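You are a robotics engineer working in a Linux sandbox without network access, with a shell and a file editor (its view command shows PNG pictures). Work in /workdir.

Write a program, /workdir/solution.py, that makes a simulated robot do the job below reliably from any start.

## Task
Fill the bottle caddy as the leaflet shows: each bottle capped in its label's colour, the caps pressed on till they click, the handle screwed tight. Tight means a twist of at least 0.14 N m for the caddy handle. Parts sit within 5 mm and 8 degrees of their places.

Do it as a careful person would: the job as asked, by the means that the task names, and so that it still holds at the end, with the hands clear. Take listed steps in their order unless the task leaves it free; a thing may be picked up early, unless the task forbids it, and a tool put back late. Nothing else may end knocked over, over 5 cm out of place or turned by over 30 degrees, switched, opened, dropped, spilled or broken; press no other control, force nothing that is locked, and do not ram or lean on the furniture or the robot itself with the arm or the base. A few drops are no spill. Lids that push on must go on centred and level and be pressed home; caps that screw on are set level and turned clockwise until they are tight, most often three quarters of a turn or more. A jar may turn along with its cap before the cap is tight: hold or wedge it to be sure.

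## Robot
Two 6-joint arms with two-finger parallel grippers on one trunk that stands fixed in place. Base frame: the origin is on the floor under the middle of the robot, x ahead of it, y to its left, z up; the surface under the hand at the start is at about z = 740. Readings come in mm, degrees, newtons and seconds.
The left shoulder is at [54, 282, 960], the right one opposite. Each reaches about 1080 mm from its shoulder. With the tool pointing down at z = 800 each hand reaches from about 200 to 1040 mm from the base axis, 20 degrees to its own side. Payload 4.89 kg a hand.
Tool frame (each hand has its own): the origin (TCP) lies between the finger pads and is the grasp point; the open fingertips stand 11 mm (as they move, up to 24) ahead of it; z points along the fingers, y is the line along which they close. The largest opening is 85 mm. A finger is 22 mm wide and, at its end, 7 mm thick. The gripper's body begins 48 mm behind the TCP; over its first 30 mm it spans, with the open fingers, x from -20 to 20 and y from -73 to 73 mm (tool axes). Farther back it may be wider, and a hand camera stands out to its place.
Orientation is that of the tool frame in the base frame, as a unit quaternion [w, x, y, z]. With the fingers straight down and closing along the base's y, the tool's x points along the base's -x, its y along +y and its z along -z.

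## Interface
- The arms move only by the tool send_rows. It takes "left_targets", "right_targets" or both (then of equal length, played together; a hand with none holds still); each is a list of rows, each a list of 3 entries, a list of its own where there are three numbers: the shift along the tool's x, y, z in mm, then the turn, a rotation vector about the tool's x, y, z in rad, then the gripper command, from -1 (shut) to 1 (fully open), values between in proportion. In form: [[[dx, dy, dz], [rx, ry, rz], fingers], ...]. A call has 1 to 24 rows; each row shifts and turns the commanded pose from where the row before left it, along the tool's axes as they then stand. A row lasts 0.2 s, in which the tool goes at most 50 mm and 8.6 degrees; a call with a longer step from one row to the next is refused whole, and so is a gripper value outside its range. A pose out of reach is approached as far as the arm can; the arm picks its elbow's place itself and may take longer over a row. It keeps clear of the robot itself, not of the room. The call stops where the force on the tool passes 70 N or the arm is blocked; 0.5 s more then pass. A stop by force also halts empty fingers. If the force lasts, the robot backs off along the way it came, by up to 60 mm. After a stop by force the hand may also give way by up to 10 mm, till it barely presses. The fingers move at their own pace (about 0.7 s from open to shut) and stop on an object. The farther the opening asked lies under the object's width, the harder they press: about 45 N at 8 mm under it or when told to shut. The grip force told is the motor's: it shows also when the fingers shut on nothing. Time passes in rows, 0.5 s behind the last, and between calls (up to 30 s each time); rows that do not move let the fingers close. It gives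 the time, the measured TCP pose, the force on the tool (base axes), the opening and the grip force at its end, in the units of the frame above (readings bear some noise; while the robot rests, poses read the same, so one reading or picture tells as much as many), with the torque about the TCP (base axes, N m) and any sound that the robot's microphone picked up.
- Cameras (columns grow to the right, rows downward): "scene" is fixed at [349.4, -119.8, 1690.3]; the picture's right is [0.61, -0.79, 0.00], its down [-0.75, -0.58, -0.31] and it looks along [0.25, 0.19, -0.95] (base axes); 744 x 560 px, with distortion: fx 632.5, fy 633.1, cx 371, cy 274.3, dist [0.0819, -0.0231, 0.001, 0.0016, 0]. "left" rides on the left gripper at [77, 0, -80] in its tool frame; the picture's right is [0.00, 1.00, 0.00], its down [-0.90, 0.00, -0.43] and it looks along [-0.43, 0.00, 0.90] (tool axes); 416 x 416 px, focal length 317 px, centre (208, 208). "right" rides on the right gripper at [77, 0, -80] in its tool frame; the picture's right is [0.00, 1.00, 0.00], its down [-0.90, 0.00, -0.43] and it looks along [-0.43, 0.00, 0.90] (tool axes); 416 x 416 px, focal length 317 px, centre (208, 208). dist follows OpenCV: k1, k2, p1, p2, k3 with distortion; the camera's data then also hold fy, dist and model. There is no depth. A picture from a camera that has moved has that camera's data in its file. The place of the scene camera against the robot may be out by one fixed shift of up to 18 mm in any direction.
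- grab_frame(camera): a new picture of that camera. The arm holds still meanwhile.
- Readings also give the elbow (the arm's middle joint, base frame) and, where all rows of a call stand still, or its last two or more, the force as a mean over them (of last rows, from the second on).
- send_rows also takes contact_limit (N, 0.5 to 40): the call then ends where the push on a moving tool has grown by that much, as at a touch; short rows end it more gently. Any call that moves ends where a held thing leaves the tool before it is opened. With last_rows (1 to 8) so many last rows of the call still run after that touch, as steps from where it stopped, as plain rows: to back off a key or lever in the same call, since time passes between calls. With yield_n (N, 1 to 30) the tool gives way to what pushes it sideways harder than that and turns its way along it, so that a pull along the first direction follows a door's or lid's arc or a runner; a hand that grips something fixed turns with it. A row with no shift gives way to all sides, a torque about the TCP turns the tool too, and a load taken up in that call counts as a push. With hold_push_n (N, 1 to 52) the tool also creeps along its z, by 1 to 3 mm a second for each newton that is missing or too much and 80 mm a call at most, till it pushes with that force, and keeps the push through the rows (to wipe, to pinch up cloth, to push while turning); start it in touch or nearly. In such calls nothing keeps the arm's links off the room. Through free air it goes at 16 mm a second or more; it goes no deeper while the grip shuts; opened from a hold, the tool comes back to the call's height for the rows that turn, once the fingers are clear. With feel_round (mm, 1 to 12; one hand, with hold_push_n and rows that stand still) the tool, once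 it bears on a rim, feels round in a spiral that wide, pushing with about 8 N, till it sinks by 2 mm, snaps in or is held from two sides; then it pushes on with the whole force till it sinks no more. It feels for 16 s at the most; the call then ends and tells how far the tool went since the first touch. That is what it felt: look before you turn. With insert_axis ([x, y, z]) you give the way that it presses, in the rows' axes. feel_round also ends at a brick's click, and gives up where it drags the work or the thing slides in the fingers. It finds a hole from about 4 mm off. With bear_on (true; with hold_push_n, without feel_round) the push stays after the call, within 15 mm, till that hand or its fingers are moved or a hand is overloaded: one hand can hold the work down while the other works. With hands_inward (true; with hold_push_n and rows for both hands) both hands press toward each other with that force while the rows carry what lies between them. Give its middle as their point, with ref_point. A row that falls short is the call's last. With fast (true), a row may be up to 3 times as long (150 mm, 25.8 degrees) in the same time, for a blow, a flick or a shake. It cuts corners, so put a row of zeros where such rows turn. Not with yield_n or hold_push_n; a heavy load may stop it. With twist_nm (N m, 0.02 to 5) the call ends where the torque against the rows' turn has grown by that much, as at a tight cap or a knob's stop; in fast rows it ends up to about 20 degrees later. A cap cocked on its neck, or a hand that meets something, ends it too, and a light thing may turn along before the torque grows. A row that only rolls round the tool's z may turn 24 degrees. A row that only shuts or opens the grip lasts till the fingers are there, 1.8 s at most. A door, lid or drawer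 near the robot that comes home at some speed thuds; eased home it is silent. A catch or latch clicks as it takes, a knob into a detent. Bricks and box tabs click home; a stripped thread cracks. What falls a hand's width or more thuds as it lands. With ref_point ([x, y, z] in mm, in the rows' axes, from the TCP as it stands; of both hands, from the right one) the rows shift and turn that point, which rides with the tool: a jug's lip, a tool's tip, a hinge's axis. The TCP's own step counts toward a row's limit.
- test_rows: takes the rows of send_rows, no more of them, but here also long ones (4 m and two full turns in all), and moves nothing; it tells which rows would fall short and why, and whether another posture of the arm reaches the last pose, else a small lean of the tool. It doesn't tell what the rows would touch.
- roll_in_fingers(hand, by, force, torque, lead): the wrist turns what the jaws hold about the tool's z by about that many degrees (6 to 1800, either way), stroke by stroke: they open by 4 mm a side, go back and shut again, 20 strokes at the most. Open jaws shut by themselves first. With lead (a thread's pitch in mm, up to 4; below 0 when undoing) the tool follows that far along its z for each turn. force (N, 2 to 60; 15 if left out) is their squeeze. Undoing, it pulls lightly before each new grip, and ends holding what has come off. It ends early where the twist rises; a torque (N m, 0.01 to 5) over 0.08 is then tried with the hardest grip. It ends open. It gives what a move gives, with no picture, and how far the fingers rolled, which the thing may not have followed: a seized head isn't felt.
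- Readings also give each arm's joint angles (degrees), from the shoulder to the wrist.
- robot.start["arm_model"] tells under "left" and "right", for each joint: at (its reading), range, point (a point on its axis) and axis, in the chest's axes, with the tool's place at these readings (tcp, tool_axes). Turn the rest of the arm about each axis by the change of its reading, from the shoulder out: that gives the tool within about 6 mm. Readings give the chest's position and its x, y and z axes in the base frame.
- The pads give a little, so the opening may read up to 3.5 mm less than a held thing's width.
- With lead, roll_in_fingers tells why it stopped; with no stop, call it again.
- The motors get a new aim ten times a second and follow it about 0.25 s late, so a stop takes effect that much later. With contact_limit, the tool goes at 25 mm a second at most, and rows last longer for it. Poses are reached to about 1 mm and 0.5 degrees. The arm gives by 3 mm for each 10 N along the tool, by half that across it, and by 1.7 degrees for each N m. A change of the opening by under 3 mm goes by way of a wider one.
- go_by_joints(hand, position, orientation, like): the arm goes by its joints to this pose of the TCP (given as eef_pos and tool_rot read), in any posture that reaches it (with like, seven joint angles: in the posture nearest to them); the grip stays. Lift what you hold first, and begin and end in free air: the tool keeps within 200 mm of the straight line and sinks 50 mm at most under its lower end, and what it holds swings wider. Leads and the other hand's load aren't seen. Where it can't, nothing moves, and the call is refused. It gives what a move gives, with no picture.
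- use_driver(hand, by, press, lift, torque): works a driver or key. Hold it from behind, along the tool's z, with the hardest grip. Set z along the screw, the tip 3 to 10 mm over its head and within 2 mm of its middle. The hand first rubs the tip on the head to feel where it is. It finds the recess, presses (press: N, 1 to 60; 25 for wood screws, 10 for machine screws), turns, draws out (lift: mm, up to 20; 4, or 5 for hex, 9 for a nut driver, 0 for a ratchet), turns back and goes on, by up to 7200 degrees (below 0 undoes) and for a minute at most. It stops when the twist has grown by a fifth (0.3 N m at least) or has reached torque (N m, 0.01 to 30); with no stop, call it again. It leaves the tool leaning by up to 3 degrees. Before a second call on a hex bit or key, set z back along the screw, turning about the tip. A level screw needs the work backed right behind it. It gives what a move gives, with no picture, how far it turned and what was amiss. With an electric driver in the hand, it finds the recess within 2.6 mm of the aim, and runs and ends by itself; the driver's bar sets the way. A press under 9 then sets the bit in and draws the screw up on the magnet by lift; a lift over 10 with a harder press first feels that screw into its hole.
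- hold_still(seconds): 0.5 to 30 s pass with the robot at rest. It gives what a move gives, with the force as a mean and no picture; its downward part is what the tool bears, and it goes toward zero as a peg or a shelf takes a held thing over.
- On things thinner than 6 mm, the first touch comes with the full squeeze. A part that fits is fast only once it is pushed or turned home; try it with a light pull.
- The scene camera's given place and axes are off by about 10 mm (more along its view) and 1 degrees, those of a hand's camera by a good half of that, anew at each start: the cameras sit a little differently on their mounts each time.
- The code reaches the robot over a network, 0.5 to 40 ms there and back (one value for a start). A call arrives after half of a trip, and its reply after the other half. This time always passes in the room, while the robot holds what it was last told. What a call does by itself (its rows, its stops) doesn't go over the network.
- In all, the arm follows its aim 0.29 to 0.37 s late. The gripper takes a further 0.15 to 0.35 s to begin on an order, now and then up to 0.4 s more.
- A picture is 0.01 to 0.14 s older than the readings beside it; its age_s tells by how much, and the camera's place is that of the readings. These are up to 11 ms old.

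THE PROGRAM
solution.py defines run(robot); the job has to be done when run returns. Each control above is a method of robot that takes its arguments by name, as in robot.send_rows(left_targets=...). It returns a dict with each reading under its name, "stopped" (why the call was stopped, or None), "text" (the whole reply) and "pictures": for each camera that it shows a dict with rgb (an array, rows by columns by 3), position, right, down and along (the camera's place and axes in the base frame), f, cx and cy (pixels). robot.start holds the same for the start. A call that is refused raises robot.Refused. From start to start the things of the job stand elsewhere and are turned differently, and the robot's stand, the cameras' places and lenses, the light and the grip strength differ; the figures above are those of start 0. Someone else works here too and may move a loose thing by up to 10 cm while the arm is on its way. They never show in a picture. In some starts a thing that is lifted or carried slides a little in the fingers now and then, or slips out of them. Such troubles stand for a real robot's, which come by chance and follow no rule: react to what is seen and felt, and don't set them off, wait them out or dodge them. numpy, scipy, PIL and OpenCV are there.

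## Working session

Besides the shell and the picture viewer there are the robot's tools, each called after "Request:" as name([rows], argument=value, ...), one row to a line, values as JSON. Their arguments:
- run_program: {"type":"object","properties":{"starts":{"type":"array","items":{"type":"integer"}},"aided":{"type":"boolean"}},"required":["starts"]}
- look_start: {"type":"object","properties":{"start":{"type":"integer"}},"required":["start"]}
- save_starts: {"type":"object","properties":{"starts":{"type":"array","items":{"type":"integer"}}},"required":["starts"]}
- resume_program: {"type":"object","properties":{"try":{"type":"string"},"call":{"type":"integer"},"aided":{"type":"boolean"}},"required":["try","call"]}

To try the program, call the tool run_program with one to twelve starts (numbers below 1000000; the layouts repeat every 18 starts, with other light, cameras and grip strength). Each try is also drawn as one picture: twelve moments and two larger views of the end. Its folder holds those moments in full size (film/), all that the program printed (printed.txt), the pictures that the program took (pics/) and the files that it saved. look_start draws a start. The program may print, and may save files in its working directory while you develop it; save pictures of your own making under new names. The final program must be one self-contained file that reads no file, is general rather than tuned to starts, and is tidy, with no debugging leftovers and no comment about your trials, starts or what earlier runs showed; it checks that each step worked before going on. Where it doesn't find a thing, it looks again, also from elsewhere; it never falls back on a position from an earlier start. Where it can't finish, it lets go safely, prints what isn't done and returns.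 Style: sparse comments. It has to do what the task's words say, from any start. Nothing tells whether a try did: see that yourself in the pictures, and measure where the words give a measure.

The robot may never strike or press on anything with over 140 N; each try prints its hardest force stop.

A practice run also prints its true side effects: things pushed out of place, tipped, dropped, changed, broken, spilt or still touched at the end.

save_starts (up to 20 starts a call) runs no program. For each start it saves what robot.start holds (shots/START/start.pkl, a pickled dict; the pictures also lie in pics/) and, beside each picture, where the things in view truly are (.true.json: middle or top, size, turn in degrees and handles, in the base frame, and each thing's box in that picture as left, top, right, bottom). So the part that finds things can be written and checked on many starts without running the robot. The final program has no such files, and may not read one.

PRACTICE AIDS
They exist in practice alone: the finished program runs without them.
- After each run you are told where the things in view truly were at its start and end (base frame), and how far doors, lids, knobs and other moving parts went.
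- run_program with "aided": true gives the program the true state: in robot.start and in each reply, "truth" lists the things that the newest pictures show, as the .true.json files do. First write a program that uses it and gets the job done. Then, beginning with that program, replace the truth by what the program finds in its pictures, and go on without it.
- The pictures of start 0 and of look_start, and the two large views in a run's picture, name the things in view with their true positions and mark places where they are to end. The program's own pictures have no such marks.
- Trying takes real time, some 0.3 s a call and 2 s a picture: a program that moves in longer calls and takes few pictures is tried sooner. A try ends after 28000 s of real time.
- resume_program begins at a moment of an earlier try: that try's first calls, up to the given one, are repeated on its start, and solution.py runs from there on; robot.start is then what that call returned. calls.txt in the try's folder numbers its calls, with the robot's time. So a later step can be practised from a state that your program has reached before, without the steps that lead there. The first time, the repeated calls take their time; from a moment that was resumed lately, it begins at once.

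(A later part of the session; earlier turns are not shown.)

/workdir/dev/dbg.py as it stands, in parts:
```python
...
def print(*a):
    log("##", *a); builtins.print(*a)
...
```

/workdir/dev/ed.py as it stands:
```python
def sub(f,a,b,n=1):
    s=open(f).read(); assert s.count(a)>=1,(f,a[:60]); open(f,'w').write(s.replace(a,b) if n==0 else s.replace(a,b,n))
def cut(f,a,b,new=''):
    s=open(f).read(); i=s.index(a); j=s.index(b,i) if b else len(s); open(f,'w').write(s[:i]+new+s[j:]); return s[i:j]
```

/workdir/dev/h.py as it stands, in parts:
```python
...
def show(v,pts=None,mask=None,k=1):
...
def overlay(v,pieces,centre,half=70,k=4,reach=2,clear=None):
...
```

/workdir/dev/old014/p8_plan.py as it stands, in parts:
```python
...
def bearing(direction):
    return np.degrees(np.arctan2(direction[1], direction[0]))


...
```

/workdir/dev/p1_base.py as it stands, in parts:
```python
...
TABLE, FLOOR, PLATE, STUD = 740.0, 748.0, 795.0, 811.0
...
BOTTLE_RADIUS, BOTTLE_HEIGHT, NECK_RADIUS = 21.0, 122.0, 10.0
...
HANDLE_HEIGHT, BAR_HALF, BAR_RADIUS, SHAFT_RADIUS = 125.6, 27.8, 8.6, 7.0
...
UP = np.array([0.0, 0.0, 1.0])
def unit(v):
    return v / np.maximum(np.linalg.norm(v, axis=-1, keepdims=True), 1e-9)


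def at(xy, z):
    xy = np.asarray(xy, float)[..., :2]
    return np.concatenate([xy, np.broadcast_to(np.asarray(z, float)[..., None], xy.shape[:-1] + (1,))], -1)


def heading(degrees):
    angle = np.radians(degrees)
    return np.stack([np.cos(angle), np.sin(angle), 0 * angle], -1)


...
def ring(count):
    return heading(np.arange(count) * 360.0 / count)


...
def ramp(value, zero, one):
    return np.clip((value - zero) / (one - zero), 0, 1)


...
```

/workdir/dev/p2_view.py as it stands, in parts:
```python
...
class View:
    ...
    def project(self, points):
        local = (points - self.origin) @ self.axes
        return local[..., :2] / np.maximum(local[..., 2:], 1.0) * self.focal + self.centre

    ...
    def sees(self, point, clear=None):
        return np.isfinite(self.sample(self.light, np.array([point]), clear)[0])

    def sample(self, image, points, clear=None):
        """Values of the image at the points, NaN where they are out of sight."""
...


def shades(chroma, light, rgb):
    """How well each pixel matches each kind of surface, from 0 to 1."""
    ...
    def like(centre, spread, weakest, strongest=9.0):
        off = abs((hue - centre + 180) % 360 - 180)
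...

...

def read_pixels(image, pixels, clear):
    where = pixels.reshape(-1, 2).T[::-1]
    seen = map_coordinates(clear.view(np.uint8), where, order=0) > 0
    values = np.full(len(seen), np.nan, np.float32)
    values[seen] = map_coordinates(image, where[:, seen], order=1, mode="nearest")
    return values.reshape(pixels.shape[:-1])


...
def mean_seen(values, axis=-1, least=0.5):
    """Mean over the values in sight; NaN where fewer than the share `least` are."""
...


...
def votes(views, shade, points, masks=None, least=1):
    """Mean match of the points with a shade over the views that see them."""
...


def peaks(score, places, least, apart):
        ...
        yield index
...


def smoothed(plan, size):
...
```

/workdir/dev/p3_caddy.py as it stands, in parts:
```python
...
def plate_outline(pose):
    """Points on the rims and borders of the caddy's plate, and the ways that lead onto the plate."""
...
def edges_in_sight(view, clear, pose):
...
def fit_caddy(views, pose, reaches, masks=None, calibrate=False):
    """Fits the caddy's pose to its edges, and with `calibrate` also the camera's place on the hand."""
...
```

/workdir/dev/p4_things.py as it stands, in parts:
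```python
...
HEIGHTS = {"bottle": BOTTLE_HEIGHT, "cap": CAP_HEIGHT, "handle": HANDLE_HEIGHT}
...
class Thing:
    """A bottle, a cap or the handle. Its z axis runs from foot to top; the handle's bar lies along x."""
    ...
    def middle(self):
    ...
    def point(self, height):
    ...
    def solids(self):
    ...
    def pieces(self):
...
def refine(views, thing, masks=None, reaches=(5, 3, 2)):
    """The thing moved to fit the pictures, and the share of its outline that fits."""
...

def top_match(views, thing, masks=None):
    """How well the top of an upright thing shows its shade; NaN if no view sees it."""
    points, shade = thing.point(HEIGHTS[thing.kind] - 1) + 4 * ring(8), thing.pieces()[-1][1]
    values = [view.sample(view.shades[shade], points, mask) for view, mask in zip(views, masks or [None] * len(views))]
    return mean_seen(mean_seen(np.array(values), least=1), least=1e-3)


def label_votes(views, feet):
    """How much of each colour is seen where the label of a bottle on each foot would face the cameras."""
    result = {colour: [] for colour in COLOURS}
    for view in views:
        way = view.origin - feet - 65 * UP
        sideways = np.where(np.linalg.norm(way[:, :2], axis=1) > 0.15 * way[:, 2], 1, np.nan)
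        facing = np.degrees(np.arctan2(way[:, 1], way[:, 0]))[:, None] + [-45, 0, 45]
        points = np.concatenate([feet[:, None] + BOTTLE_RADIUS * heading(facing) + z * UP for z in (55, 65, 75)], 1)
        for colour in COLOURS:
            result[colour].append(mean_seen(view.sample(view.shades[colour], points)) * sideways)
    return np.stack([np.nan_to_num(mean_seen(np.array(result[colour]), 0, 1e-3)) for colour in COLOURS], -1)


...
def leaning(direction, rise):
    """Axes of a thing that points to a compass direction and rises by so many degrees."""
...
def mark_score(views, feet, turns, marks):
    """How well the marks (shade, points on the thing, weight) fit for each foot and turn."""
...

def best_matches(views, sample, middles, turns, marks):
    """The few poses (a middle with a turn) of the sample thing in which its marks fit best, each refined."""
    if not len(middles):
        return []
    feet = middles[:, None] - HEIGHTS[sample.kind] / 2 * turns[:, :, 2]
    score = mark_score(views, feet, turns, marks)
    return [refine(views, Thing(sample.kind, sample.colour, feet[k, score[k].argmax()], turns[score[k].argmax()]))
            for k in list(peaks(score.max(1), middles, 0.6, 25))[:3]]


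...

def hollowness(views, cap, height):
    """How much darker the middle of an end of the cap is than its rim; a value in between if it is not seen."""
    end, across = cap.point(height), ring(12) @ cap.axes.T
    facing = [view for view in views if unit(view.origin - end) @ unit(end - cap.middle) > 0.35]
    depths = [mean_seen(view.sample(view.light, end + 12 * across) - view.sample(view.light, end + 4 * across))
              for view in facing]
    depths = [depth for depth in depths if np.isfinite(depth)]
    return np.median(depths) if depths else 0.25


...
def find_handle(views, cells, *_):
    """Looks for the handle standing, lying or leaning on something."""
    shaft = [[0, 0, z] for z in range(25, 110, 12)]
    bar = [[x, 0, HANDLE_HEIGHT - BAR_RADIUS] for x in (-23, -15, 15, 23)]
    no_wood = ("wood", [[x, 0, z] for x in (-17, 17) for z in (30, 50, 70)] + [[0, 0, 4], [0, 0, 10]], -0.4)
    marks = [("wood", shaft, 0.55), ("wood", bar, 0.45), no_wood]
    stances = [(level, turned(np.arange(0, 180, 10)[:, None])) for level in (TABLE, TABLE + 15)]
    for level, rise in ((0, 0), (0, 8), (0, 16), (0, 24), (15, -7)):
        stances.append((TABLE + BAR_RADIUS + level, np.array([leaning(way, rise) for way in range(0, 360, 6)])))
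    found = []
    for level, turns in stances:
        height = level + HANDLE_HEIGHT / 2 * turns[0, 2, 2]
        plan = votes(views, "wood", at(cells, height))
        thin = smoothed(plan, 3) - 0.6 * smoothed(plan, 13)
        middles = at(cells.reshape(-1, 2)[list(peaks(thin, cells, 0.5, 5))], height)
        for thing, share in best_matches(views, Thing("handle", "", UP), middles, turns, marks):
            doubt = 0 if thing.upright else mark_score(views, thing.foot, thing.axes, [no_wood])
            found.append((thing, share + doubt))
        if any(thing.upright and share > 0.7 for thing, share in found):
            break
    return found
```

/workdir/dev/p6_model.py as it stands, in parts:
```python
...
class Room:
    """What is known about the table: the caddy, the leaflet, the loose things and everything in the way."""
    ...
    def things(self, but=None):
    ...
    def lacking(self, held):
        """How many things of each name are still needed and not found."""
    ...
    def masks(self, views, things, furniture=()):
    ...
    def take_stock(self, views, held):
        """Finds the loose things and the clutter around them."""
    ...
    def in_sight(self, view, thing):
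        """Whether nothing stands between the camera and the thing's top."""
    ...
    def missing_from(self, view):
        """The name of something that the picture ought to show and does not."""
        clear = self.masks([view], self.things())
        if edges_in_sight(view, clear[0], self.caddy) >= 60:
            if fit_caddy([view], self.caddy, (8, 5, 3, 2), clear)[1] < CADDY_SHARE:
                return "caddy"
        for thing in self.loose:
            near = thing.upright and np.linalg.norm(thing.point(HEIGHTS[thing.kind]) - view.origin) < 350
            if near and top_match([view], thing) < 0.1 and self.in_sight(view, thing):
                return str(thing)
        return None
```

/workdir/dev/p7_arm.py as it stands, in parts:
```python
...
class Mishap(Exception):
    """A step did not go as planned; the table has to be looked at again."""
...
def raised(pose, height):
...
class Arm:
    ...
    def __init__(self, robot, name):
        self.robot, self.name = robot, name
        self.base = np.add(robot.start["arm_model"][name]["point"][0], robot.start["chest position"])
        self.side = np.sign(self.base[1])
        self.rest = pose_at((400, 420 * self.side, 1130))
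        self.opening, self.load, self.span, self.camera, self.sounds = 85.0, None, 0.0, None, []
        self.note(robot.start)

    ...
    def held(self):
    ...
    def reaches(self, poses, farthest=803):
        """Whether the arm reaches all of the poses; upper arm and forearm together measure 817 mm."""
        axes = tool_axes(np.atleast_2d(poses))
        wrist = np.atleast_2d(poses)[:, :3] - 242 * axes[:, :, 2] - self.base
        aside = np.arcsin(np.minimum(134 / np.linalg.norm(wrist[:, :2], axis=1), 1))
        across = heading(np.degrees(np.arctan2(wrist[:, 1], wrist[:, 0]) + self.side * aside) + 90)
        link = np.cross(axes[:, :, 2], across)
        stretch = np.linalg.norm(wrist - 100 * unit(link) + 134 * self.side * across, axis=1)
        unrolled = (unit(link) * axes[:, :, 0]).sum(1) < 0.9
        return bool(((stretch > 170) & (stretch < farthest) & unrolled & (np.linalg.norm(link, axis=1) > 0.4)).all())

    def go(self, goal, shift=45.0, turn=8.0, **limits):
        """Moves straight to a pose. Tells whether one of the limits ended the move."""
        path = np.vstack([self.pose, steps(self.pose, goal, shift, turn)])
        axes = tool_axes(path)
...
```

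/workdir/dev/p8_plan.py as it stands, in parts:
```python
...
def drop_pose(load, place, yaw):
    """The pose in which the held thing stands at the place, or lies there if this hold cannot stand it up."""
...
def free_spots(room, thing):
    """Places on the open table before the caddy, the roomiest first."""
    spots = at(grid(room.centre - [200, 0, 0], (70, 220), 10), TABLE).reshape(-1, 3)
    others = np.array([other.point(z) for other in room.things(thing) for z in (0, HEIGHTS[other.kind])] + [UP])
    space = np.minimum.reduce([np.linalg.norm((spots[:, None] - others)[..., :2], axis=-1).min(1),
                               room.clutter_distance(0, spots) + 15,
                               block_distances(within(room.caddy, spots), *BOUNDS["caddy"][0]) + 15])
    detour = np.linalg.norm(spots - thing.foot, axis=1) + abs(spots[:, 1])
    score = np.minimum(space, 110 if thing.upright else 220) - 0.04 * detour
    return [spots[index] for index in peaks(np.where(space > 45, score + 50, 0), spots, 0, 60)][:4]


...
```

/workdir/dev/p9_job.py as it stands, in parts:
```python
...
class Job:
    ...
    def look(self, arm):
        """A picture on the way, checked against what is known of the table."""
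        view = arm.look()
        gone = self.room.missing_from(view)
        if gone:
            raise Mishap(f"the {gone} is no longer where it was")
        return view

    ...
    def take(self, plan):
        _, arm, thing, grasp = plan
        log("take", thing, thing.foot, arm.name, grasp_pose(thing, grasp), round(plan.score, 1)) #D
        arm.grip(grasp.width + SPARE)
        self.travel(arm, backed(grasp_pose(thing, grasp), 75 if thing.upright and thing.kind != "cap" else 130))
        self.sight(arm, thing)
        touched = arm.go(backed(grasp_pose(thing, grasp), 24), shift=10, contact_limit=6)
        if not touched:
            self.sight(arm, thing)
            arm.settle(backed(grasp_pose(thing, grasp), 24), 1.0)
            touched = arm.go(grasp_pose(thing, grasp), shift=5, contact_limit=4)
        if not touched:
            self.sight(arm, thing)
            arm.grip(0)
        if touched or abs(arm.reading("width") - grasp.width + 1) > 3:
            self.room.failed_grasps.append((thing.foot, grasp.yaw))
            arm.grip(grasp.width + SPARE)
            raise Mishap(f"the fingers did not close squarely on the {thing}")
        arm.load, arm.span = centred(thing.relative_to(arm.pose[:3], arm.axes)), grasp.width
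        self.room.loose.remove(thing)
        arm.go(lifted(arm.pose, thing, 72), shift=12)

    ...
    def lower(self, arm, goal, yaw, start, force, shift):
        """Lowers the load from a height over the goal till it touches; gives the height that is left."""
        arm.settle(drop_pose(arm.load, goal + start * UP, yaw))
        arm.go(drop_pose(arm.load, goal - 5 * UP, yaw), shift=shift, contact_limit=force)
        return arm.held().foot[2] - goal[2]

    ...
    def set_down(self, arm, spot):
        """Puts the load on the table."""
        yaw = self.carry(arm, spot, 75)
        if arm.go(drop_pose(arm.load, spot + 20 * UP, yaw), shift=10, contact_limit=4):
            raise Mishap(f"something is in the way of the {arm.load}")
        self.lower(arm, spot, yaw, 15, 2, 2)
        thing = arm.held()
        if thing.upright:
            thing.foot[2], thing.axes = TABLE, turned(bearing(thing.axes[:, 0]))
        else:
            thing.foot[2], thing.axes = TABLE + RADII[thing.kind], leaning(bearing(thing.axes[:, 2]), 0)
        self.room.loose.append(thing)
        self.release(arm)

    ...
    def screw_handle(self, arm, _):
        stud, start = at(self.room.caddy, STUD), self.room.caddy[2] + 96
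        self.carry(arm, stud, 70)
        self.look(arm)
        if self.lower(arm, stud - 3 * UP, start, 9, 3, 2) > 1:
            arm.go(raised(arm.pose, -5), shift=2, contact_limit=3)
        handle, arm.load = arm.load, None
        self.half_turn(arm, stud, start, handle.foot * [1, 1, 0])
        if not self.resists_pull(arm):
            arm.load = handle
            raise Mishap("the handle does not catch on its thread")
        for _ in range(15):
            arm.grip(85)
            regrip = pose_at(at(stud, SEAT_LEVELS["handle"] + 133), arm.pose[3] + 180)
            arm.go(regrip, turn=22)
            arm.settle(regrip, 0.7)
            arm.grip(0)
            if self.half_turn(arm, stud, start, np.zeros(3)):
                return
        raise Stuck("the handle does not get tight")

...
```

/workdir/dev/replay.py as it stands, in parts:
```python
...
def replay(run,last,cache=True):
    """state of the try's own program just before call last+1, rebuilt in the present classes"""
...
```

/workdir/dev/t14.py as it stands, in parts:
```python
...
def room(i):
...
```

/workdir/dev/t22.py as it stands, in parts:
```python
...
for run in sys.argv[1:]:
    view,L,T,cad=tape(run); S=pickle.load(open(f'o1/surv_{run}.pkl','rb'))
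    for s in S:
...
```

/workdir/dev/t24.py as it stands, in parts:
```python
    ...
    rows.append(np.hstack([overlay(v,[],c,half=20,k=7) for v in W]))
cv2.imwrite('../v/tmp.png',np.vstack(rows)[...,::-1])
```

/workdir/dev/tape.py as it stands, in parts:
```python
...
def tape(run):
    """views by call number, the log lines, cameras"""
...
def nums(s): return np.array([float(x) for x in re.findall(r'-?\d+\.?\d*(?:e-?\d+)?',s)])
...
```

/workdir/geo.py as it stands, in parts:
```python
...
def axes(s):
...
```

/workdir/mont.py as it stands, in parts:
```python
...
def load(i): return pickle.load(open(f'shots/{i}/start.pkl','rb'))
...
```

```bash
cd /workdir/dev; cat > t27.py <<'E'
from tape import *
import h
from replay import replay
T=pickle.load(open('/workdir/runs/016_start30/tape.pkl','rb'))
for k in (104,106): print(T[k][2]['text'][:420].replace('\n',' | '), T[k][2]['right_joint angles'],T[k][2]['right_elbow'],'\n')
print(T[0][2]['arm_model']['right']['range'],[k for k in T[106][2] if 'left' not in k and 'right' not in k]); del T
ims=[]
view,L,T,cad=tape('016_start22')
for k,name in ((78,'green cap'),(174,'yellow cap')):
    r=replay('016_start22',k-1).room; v=view(k); bad=[t for t in r.loose if str(t)==name and top_match([v],t)<0.1]; print([(t.foot,top_match([v],t)) for t in bad])
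    ims.append(show(v,np.vstack([t.solids()[0][::4] for t in bad]),v.clear))
view,L,T,cad=tape('016_start25'); r=replay('016_start25',81).room; v=view(82); m=r.masks([v],r.things())[0]
ims.append(show(v,plate_outline(cad)[0],m)); print(edges_in_sight(v,m,cad),fit_caddy([v],cad,(8,5,3,2),[m]))
view,L,T,cad=tape('016_start34'); r=replay('016_start34',329).room; t=[t for t in r.loose if t.kind=='bottle'][0]; print(t.foot,t.axes[:,2])
for k in (330,332): v=view(k); ims.append(show(v,np.vstack(t.solids())[::8]))
ims.append(overlay(view(330),t.pieces(),t.point(90),half=104,k=2))
cv2.imwrite('../v/tmp.png',np.vstack([np.hstack(ims[:3]),np.hstack(ims[3:])])[...,::-1])
E
OMP_NUM_THREADS=1 python3 t27.py
```

```text
clock: 183.5 | left_eef_pos: [400.7, 420.3, 1131.2] | left_tool_rot: [-0.001, 0.001, 1.0, 0.001] | left_force: [0.5, -0.6, 0.0] | left_wrist_torque: [0.01, 0.01, 0.01] | left_width: 85.2 | left_gripper_force: 0.0 | left_joint angles: [-23.1, -24.7, 0.0, 110.7, 86.0, 90.1, -23.2] | left_elbow: [-100.5, 344.8, 1349.4] | right_eef_pos: [331.0, 201.8, 900.2] | right_tool_rot: [0.382, -0.002, 0.924, -0.001] | right_force: [0.5, -0.4, -0.2] | rig [68.6, 34.4, 0.0, 99.8, 154.1, 131.1, 60.8] [141.4, -192.7, 1309.0] 

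clock: 184.7 | left_eef_pos: [400.7, 420.2, 1131.2] | left_tool_rot: [-0.001, 0.001, 1.0, 0.001] | left_force: [0.9, 0.2, 0.6] | left_wrist_torque: [0.01, -0.01, 0.01] | left_width: 85.2 | left_gripper_force: 0.1 | left_joint angles: [-23.1, -24.7, 0.0, 110.7, 86.0, 90.1, -23.2] | left_elbow: [-100.2, 343.9, 1345.3] | right_eef_pos: [333.3, 201.2, 897.5] | right_tool_rot: [0.382, -0.002, 0.924, -0.001] | right_force: [0.7, 0.0, -0.1] | righ [68.4, 34.7, 0.0, 99.8, 154.6, 131.0, 60.5] [142.9, -192.1, 1308.1] 

[[-170.0, 170.0], [-95.0, 112.0], [0.0, 0.0], [2.0, 164.0], [-66.0, 273.0], [-170.0, 170.0], [-175.0, 175.0]] ['stopped', 'text', 'clock', 'chest position', 'chest axes', 'pictures']
[(array([417.2, 129.9, 740. ]), array(0.))]
[(array([499.5, 317. , 740. ]), array(0.))]
87 (array([613.7, -36. ,  23.9]), np.float64(0.2761904761904762))
[495.5 205.2 761. ] [-1.  -0.2 -0. ]
```

View /workdir/v/tmp.png

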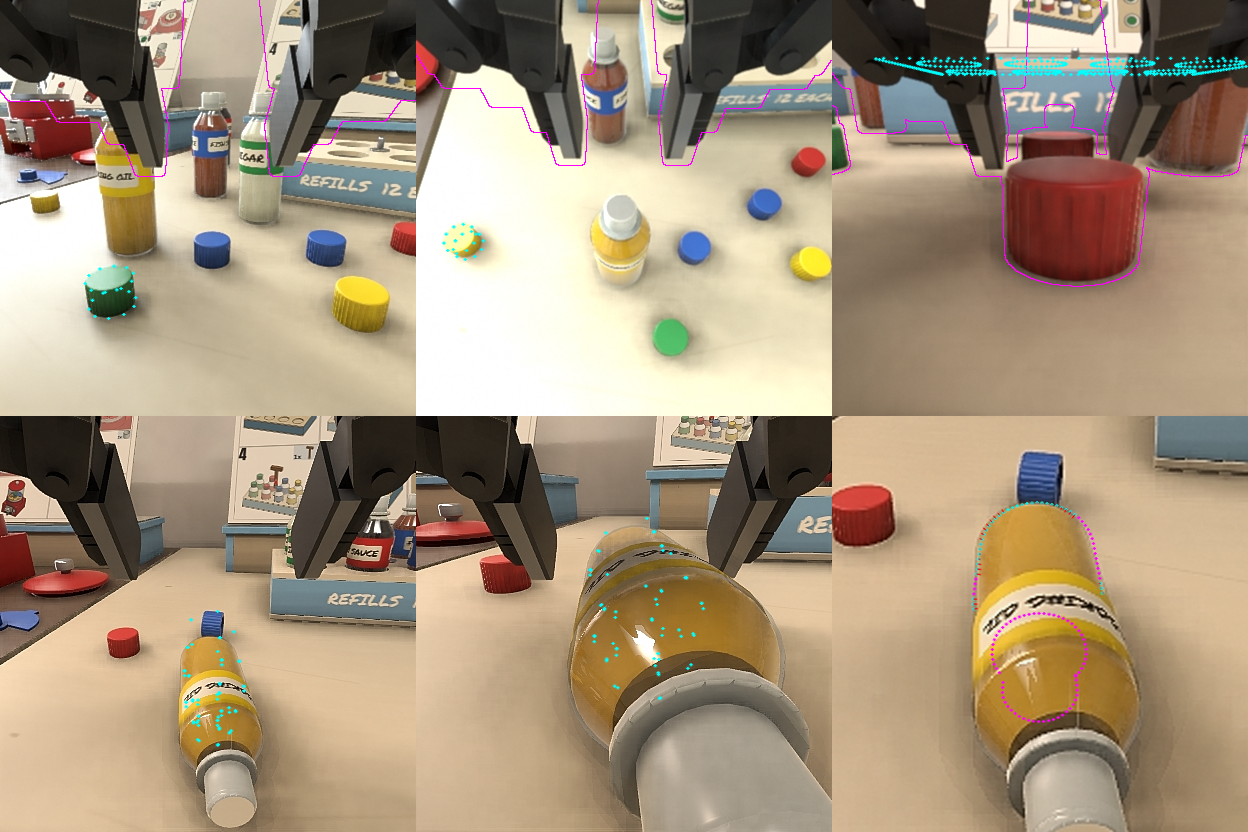

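```bash
cd /workdir/dev; cat > t28.py <<'E'
from tape import *
D=[]
def add(tag,V,loose,r):
    for v in V:
        for t in loose:
            if t.kind=='handle' or not t.upright: continue
            top=t.point(HEIGHTS[t.kind]-1); m=top_match([v],t)
            if np.isfinite(m) and np.linalg.norm(top-v.origin)<520 and r.in_sight(v,t):
                p=v.project(top).round().astype(int).clip(0,415)
                D.append((tag,str(t) if t.kind=='cap' else 'neck',float(m),unit(v.origin-top)[2],v.rgb[p[1],p[0]].tolist(),v.camera.tint.tolist(),float(v.sample(v.shades['table'],top[None])[0])))
for run in sys.argv[2:]:
    view,L,T,cad=tape(run); s=pickle.load(open(f'o1/surv_{run}.pkl','rb'))[0]
    r=Room(); r.caddy=s['caddy']; r.colours=s['colours']; r.stand=s['stand']; r.cells=s['cells']; V=[view(k) for k in s['views']]; r.take_stock(V,[]); add(run[-2:],V,r.loose,r)
if sys.argv[1]=='a':
    from replay import replay
    for run,k in(('016_start22',56),('016_start25',56),('016_start34',56)):
        view,L,T,cad=tape(run); r=replay(run,k).room; V=[view(int(k)) for k in nums([l for l in L if l.startswith('survey')][0])]; add(run[-2:],V,r.loose,r)
pickle.dump(D,open(f'o1/tops_{sys.argv[1]}.pkl','wb'))
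E
export OMP_NUM_THREADS=1; python3 t28.py a 014_start{19,20} & python3 t28.py b 014_start{23,24,27,30,31,32}; wait; cat > t29.py <<'E'
import pickle,numpy as np
np.set_printoptions(precision=2,suppress=True,linewidth=200)
D=pickle.load(open('o1/tops_a.pkl','rb'))+pickle.load(open('o1/tops_b.pkl','rb'))
for n in sorted({d[1] for d in D}):
    m=np.array([d[2] for d in D if d[1]==n]); print(n,len(m),np.percentile(m,[0,1,3,10,50]),'low by start',{s:sum(d[0]==s and d[1]==n and d[2]<0.3 for d in D) for s in sorted({d[0] for d in D if d[1]==n and d[2]<0.3})})
for d in [d for d in D if d[2]<0.3][:28]: print(d[0],d[1],round(d[2],2),round(d[3],2),d[4],np.array(d[5]),round(d[6],2))
E
python3 t29.py
```

```text
blue cap 168 [1. 1. 1. 1. 1.] low by start {}
green cap 171 [1. 1. 1. 1. 1.] low by start {}
neck 459 [0.26 0.93 1.   1.   1.  ] low by start {'24': 1}
red cap 200 [0.82 0.84 1.   1.   1.  ] low by start {}
yellow cap 170 [0.87 1.   1.   1.   1.  ] low by start {}
24 neck 0.26 0.61 [166, 150, 132] [ 0.12 -0.18] 1.0
```

```bash
cd /workdir/dev; cat > t30.py <<'E'
from tape import *
import h
from replay import replay
view,L,T,cad=tape('016_start22'); v=view(174); print(v.camera.tint,v.tint)
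for p in ([499.5,317,757],[478,-1,757],[450,250,740],[520,360,740],[560,100,740],[480,171,861]):
    q=v.project(np.array(p,float)).round().astype(int); print(p,v.rgb[q[1],q[0]],{k:round(float(s[q[1],q[0]]),1) for k,s in v.shades.items() if s[q[1],q[0]]>0})
ims=[]
for run,mid,way in (('016_start22',(466,-210),255),('016_start25',(339,-173),165),('016_start34',(390,183),191),('016_start30',(416,27),-14)):
    view,L,T,cad=tape(run); V=[view(int(k)) for k in nums([l for l in L if l.startswith('survey')][1].split(']')[0])]
    ax=leaning(way,0); t=Thing('bottle','yellow',at(mid,761)-61*ax[:,2],ax)
    W=sorted([v for v in V if v.sees(t.point(113))],key=lambda v:np.linalg.norm(v.origin-t.middle))
    print(run,len(W),'grey',votes(V,'grey',np.array([t.point(z) for z in (104,108,113,118)])),'yellow',votes(V,'yellow',np.array([t.point(z) for z in range(5,100,10)])),refine(V,t)[1])
    for v in W[:2]:
        a=overlay(v,t.pieces(),t.middle,half=70,k=2); ims.append(a)
cv2.imwrite('../v/tmp.png',np.vstack([np.hstack(ims[:4]),np.hstack(ims[4:])])[...,::-1])
E
OMP_NUM_THREADS=1 python3 t30.py
```

```text
[ 0.05 -0.17] [ 0.05 -0.16]
[499.5, 317, 757] [255 255 179] {}
[478, -1, 757] [254 241  45] {'yellow': 1.0}
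[450, 250, 740] [254 254 245] {'grey': 1.0, 'table': 1.0}
[520, 360, 740] [255 255 255] {'grey': 1.0, 'table': 0.0}
[560, 100, 740] [242 230 196] {'table': 1.0}
[480, 171, 861] [203 204 193] {'grey': 1.0}
016_start22 2 grey [0.5 1.  1.  1. ] yellow [0.67 0.58 0.6  0.93 0.79 0.89 0.14 0.5  0.97 0.95] 0.518796992481203
016_start25 3 grey [1. 1. 1. 1.] yellow [0.99 1.   1.   1.   1.   0.33 0.   1.   0.69 0.78] 0.6601941747572816
016_start34 3 grey [0.69 1.   1.   1.  ] yellow [1.   1.   1.   1.   1.   0.6  0.   0.88 0.63 0.95] 0.5789473684210527
016_start30 3 grey [0.   0.   0.21 0.21] yellow [0. 0. 0. 0. 0. 1. 1. 1. 1. 1.] 0.4321608040201005
```

View /workdir/v/tmp.png

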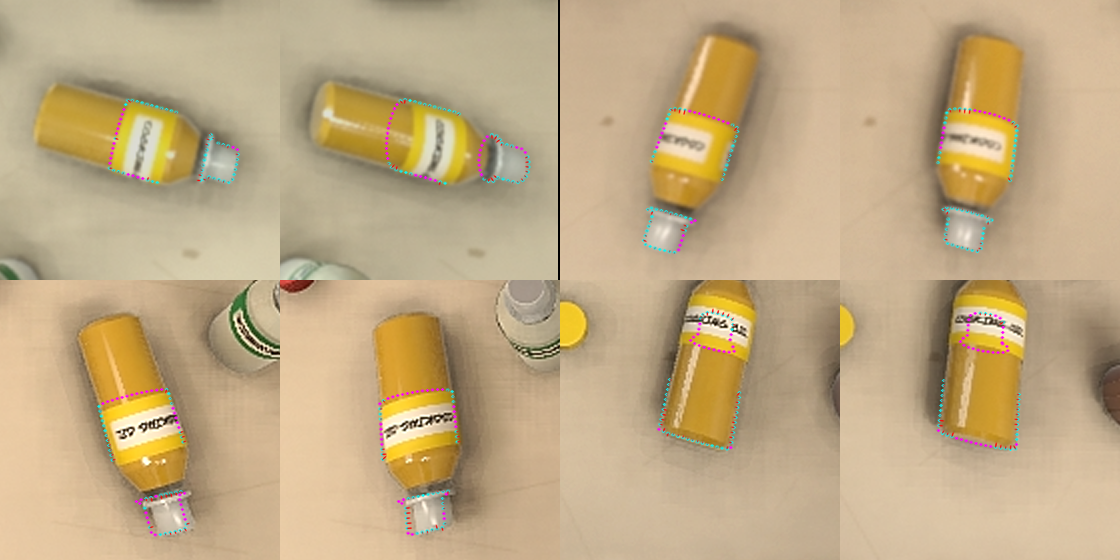

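```bash
cd /workdir/dev; python3 - <<'E'
from ed import *
cut('p2_view.py','    glare = ','def read_pixels(','''    glare, burnt = ramp(rgb[..., 0].astype(float), 240, 253), ramp(rgb[..., 1].astype(float), 244, 252)
    warmth, cast = chroma @ heading(-58)[:2], chroma @ heading(32)[:2]
    return {"green": like(-153, 18, 0.35), "red": like(3, 8, 0.45), "blue": like(112, 16, 0.42),
            "yellow": np.maximum(like(-86, 10, 0.42), burnt * ramp(chroma[..., 1], -0.08, -0.15)),
            "wood": like(-52, 12, 0.22, 0.55), "sky": like(138, 12, 0.28),
            "grey": like(118, 28, 0.085, 0.24) * ramp(light, -0.85, -0.6) * (1 - burnt),
            "table": ramp(np.hypot(warmth - 0.02, 2 * cast) - 0.08 * glare - 0.1 * burnt, 0.13, 0.09)
            * ramp(light, -1.2, -0.9)}


''')
cut('p4_things.py','def top_match(','def label_votes(','''def top_match(views, thing):
    """How well the top of an upright thing, or what lies just under it, shows its shade; NaN if no view sees it."""
    points = np.array([thing.point(HEIGHTS[thing.kind] - depth) + 4 * ring(8) for depth in (1, 14)])
    matches = [mean_seen(view.sample(view.shades[thing.pieces()[-1][1]], points), least=1).max() for view in views]
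    return mean_seen(np.array(matches), least=1e-3)


''')
cut('p4_things.py','def best_matches(','def hollowness(','''def best_matches(views, sample, height, places, turns, marks):
    """The few poses in which the marks fit best, each refined. The sample's point at `height` is put on the places."""
    if not len(places):
        return []
    feet = places[:, None] - height * turns[:, :, 2]
    score = mark_score(views, feet, turns, marks)
    return [refine(views, Thing(sample.kind, sample.colour, feet[k, score[k].argmax()], turns[score[k].argmax()]))
            for k in list(peaks(score.max(1), places, 0.6, 25))[:3]]


def find_fallen_bottles(views, cells, allowed, colours, _):
    label = [[x, 0, z] for x in (-10, 0, 10) for z in (53, 77)]
    neck, beside_neck = [[0, 0, z] for z in (108, 113, 118)], [[-19, 0, 113], [19, 0, 113], [0, 0, 132]]
    found = []
    for level, rise in ((0, 0), (0, 12), (0, 24), (20, -12)):
        turns = np.array([leaning(way, rise) for way in range(0, 360, 6)])
        height = TABLE + BOTTLE_RADIUS + level + 113 * turns[0, 2, 2]
        plan = votes(views, "grey", at(cells, height))
        necks = list(peaks((1.3 * smoothed(plan, 4) - smoothed(plan, 14)) * allowed, cells, 0.6, 5))
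        for colour in colours:
            marks = [(colour, label, 0.7), ("grey", neck, 0.3), ("grey", beside_neck, -0.3)]
            places = at(cells.reshape(-1, 2)[necks], height)
            matches = best_matches(views, Thing("bottle", colour, UP), 113, places, turns, marks)
            found += [(bottle, share) for bottle, share in matches if share > 0.35]
    return found


''')
sub('p4_things.py','best_matches(views, Thing("handle", "", UP), middles,','best_matches(views, Thing("handle", "", UP), HANDLE_HEIGHT / 2, middles,')
sub('p6_model.py','''        if edges_in_sight(view, clear[0], self.caddy) >= 60:''','''        from_above = unit(view.origin - at(self.caddy, PLATE))[2] > 0.5
        if from_above and edges_in_sight(view, clear[0], self.caddy) >= 60:''')
sub('p6_model.py','failed_grasps','failures'); sub('p8_plan.py','failed_grasps','failures'); sub('p9_job.py','failed_grasps','failures')
sub('p8_plan.py','''    others = np.array([other.point(z) for other in room.things(thing) for z in (0, HEIGHTS[other.kind])] + [UP])
''','''    others = [other.point(z) for other in room.things(thing) for z in (0, HEIGHTS[other.kind])]
    others = np.array(others + [place for place, _ in room.failures] + [UP])
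''')
cut('p7_arm.py','        wrist = np.atleast_2d','    def go(','''        wrist = np.atleast_2d(poses)[:, :3] - 242 * axes[:, :, 2]
        off_trunk = (wrist[:, 0] > 120) & (np.linalg.norm(wrist - self.shoulder * [1, -1, 1], axis=1) > 280)
        wrist = wrist - self.shoulder
        aside = np.arcsin(np.minimum(134 / np.linalg.norm(wrist[:, :2], axis=1), 1))
        across = heading(bearing(wrist.T) + self.side * np.degrees(aside) + 90)
        link = np.cross(axes[:, :, 2], across)
        stretch = np.linalg.norm(wrist - 100 * unit(link) + 134 * self.side * across, axis=1)
        wrist_free = ((unit(link) * axes[:, :, 0]).sum(1) < 0.9) & (np.linalg.norm(link, axis=1) > 0.4)
        return bool(((stretch > 170) & (stretch < farthest) & wrist_free & off_trunk).all())

''')
sub('p7_arm.py','self.base','self.shoulder',0)
sub('p9_job.py','''        if gone:
            raise Mishap(f"the {gone} is no longer where it was")''','''        news = f"the {gone} is no longer where it was"
        if gone and not self.setbacks[news]:
            raise Mishap(news)''')
sub('p9_job.py','"""A picture on the way, checked against what is known of the table."""','"""A picture on the way, checked against what is known of the table. Each alarm is followed up once."""')
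sub('p9_job.py','''till it touches; gives the height that is left."""''','''till it touches; gives the distance that is left."""''')
sub('p9_job.py','        return arm.held().foot[2] - goal[2]','        return np.linalg.norm((arm.pose - drop_pose(arm.load, goal, yaw))[:3])')
sub('p9_job.py','''        if arm.go(drop_pose(arm.load, spot + 20 * UP, yaw), shift=10, contact_limit=4):
            raise Mishap(f"something is in the way of the {arm.load}")
        self.lower(arm, spot, yaw, 15, 2, 2)
''','''        touched = arm.go(drop_pose(arm.load, spot + 20 * UP, yaw), shift=10, contact_limit=4)
        if touched or self.lower(arm, spot, yaw, 15, 2, 2) > 12:
            self.room.failures.append((spot, yaw))
            raise Mishap(f"the {arm.load} does not come down on the table")
''')
sub('p9_job.py','''        if self.lower(arm, stud - 3 * UP, start, 9, 3, 2) > 1:
            arm.go(raised(arm.pose, -5), shift=2, contact_limit=3)
''','''        self.lower(arm, stud - 3 * UP, start, 9, 3, 2)
''')
E
sed -n '/take handle/,$p' ../runs/016_start30/log.txt | grep -v "    #\|pic" | sed 's/stopped in row/stop/; s/ T \[/ T[/' | cut -c1-150 | sed -n '17,34p'
cat > t31.py <<'E'
from tape import *
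import h,time
from replay import replay
h.log=lambda *a: print('   ',*a) if a[0]=='  cand' and a[1].kind=='bottle' and not a[1].upright else None
for run,k in (('016_start22',113),('016_start25',150),('016_start34',167),('016_start30',157)):
    view,L,T,cad=tape(run); V=[view(int(k)) for k in nums([l for l in L if l.startswith('survey')][1].split(']')[0])]
    r=replay(run,k).room; t=time.time(); r.take_stock(V,[]); print(run,dict(r.lacking([])),[(str(t),t.middle.round()) for t in r.loose if not t.upright],round(time.time()-t,1))
    if '34' in run:
        t=[t for t in r.loose if t.kind=='bottle' and not t.upright][0]
        for k in (330,332): f,s=refine([view(k)],t,reaches=(12,7,4,2)); print(f.foot-t.foot,s)
E
OMP_NUM_THREADS=1 python3 t31.py
```

```text
    r 849.8 [ 710.1  119.7 1013.6   -0.1    0.3    0.1] F [-0.6, -0.7, -0.9] T[-0.01, 0.0, 0.03] w 16.5   
    r 853.2 [711.2 121.5 952.7  96.2   0.1  -0.2] F [0.2, 0.3, -1.2] T[0.04, 0.05, -0.01] w 16.5   
    r 854.1 [710.6 120.4 952.   96.2   0.1  -0.2] F [0.4, -0.5, 0.0] T[0.02, 0.01, -0.01] w 16.5   
    r 856.5 [710.  120.9 937.5  96.2   0.5   0. ] F [0.0, -0.8, -0.8] T[-0.01, 0.0, 0.01] w 16.5 {'contact_limit': 3}  
    r 858.8 [709.8 120.1 936.5  35.9   0.2   0.1] F [-2.5, 0.2, 4.2] T[-0.06, 0.06, 0.04] w 16.5 {'hold_push_n': 5, 'twist_nm': 0.16}  
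    r 861.1 [709.8 120.5 936.3 -23.9   0.2   0.1] F [-2.5, 1.3, 4.0] T[-0.06, 0.03, 0.02] w 16.5 {'hold_push_n': 5, 'twist_nm': 0.16}  
    r 863.4 [710.1 120.6 936.  -84.    0.2   0.1] F [-1.9, -0.4, 4.2] T[-0.11, 0.03, 0.0] w 16.5 {'hold_push_n': 5, 'twist_nm': 0.16}  
    r 864.3 [710.1 120.6 936.  -84.    0.2   0.1] F [-2.6, 0.0, 4.4] T[-0.02, 0.04, 0.05] w 16.5   
    r 865.2 [710.1 120.6 936.  -84.    0.2   0.1] F [-1.9, -0.1, 2.8] T[-0.05, 0.04, 0.0] w 16.5   
    r 866.1 [710.2 120.6 936.  -84.    0.2   0.1] F [-3.7, 1.4, 1.1] T[-0.01, -0.01, 0.01] w 16.5   
    r 867.0 [710.2 120.6 936.  -84.    0.2   0.1] F [-3.2, 1.1, 0.8] T[-0.01, -0.02, 0.03] w 16.5   
    r 867.9 [710.2 120.6 936.  -84.    0.2   0. ] F [-3.0, 1.0, -1.4] T[-0.01, -0.02, 0.06] w 16.5   
    r 868.8 [710.2 120.6 936.  -84.    0.2   0. ] F [-2.0, 1.5, -3.8] T[-0.02, -0.02, 0.03] w 16.5   
    r 870.7 [711.2 120.2 938.2 -84.    0.2   0.3] F [0.3, -0.4, 0.3] T[0.02, 0.02, -0.01] w 85.0   
    r 873.2 [709.2 119.1 929.2  95.9   0.2   0. ] F [0.0, 0.0, -0.1] T[0.01, 0.04, -0.04] w 85.0   
    r 874.1 [710.4 121.1 929.4  95.8   0.2   0.1] F [0.4, 0.3, 0.3] T[-0.03, 0.0, 0.01] w 85.0   
    r 875.0 [711.2 120.3 929.3  95.8  -0.2  -0.2] F [-0.4, -0.6, 0.4] T[0.01, -0.03, -0.01] w 85.0   
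    r 876.0 [710.9 120.2 928.1  96.3   0.1   0.1] F [-0.4, -0.8, -0.6] T[-0.02, -0.02, -0.02] w 85.0   
      cand yellow bottle [ 481.8 -150.2  761. ] [-0.3 -1.   0. ] 0.51
      cand yellow bottle [ 478.  -152.4  781. ] [-0.2 -1.  -0.2] 0.5
016_start22 {} [('yellow bottle', array([ 466., -209.,  761.]))] 13.4
      cand yellow bottle [ 398.1 -188.4  761. ] [-1.   0.3 -0. ] 0.65
      cand yellow bottle [ 398.1 -188.5  761. ] [-1.   0.3 -0. ] 0.64
      cand yellow bottle [ 396.3 -182.6  781. ] [-0.9  0.2 -0.3] 0.54
016_start25 {} [('yellow bottle', array([ 339., -173.,  760.]))] 9.0
      cand yellow bottle [448.6 198.5 761. ] [-1.  -0.3  0. ] 0.58
      cand yellow bottle [448.6 198.6 761. ] [-1.  -0.3  0. ] 0.58
      cand yellow bottle [448.6 190.8 781. ] [-1.  -0.2 -0.2] 0.46
016_start34 {} [('yellow bottle', array([390., 183., 761.])), ('green cap', array([ 391., -197.,  754.])), ('blue cap', array([529., 209., 754.])), ('handle', array([ 602., -275.,  761.]))] 19.2
[-0.7 -0.2  0. ] 0.5333333333333333
[-0.8 -0.7  0. ] 0.5588235294117647
      cand yellow bottle [402.7  30.6 761. ] [ 1.  -0.3  0. ] 0.58
      cand yellow bottle [402.7  30.6 761. ] [ 1.  -0.3  0. ] 0.58
      cand yellow bottle [403.8  31.  781. ] [ 0.9 -0.3 -0.2] 0.51
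016_start30 {} [('yellow bottle', array([461.,  14., 761.])), ('blue cap', array([438., 202., 754.]))] 15.0
```

```bash
cd /workdir; ls; ls dev; wc -l dev/p*.py; cat dev/build.py
```

```text
cal.py
dev
geo.py
mont.py
pics
probe_lib.py
runs
shots
solution.py
start0
sv.py
t.py
v
build.py
cal.pkl
dbg.py
det0.pkl
det1.pkl
det10.pkl
det11.pkl
det12.pkl
det13.pkl
det14.pkl
det15.pkl
det16.pkl
det17.pkl
det2.pkl
det3.pkl
det4.pkl
det5.pkl
det6.pkl
det7.pkl
det8.pkl
det9.pkl
ed.py
exp1.py
exp2.py
h.py
o1
old014
p1_base.py
p2_view.py
p3_caddy.py
p4_things.py
p5_room.py
p6_model.py
p7_arm.py
p8_plan.py
p9_job.py
replay.py
replay14.py
room0.pkl
room1.pkl
room10.pkl
room11.pkl
room12.pkl
room13.pkl
room14.pkl
room15.pkl
room16.pkl
room17.pkl
room2.pkl
room3.pkl
room4.pkl
room5.pkl
room6.pkl
room7.pkl
room8.pkl
room9.pkl
sumlog.py
t1.py
t10.py
t11.py
t12.py
t13.py
t14.py
t15.py
t16.py
t17.py
t18.py
t19.py
t2.py
t20.py
t21.py
t22.py
t23.py
t24.py
t25.py
t26.py
t27.py
t28.py
t29.py
t3.py
t30.py
t31.py
t4.py
t5.py
t6.py
t7.py
t8.py
t9.py
tape.py
   83 dev/p1_base.py
  142 dev/p2_view.py
   80 dev/p3_caddy.py
  276 dev/p4_things.py
   43 dev/p5_room.py
  170 dev/p6_model.py
  128 dev/p7_arm.py
  157 dev/p8_plan.py
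  361 dev/p9_job.py
 1440 total
import sys,glob
src=''.join(open(f).read() for f in sorted(glob.glob('/workdir/dev/p[0-9]_*.py')))
if 'final' in sys.argv: src=''.join(l for l in src.splitlines(True) if not l.rstrip().endswith('#D'))
else: src+=open('/workdir/dev/dbg.py').read()+''.join(open(f).read() for f in sys.argv[1:])
compile(src,'s','exec')
open('/workdir/solution.py','w').write(src); print(len(src.splitlines()),'lines')
```

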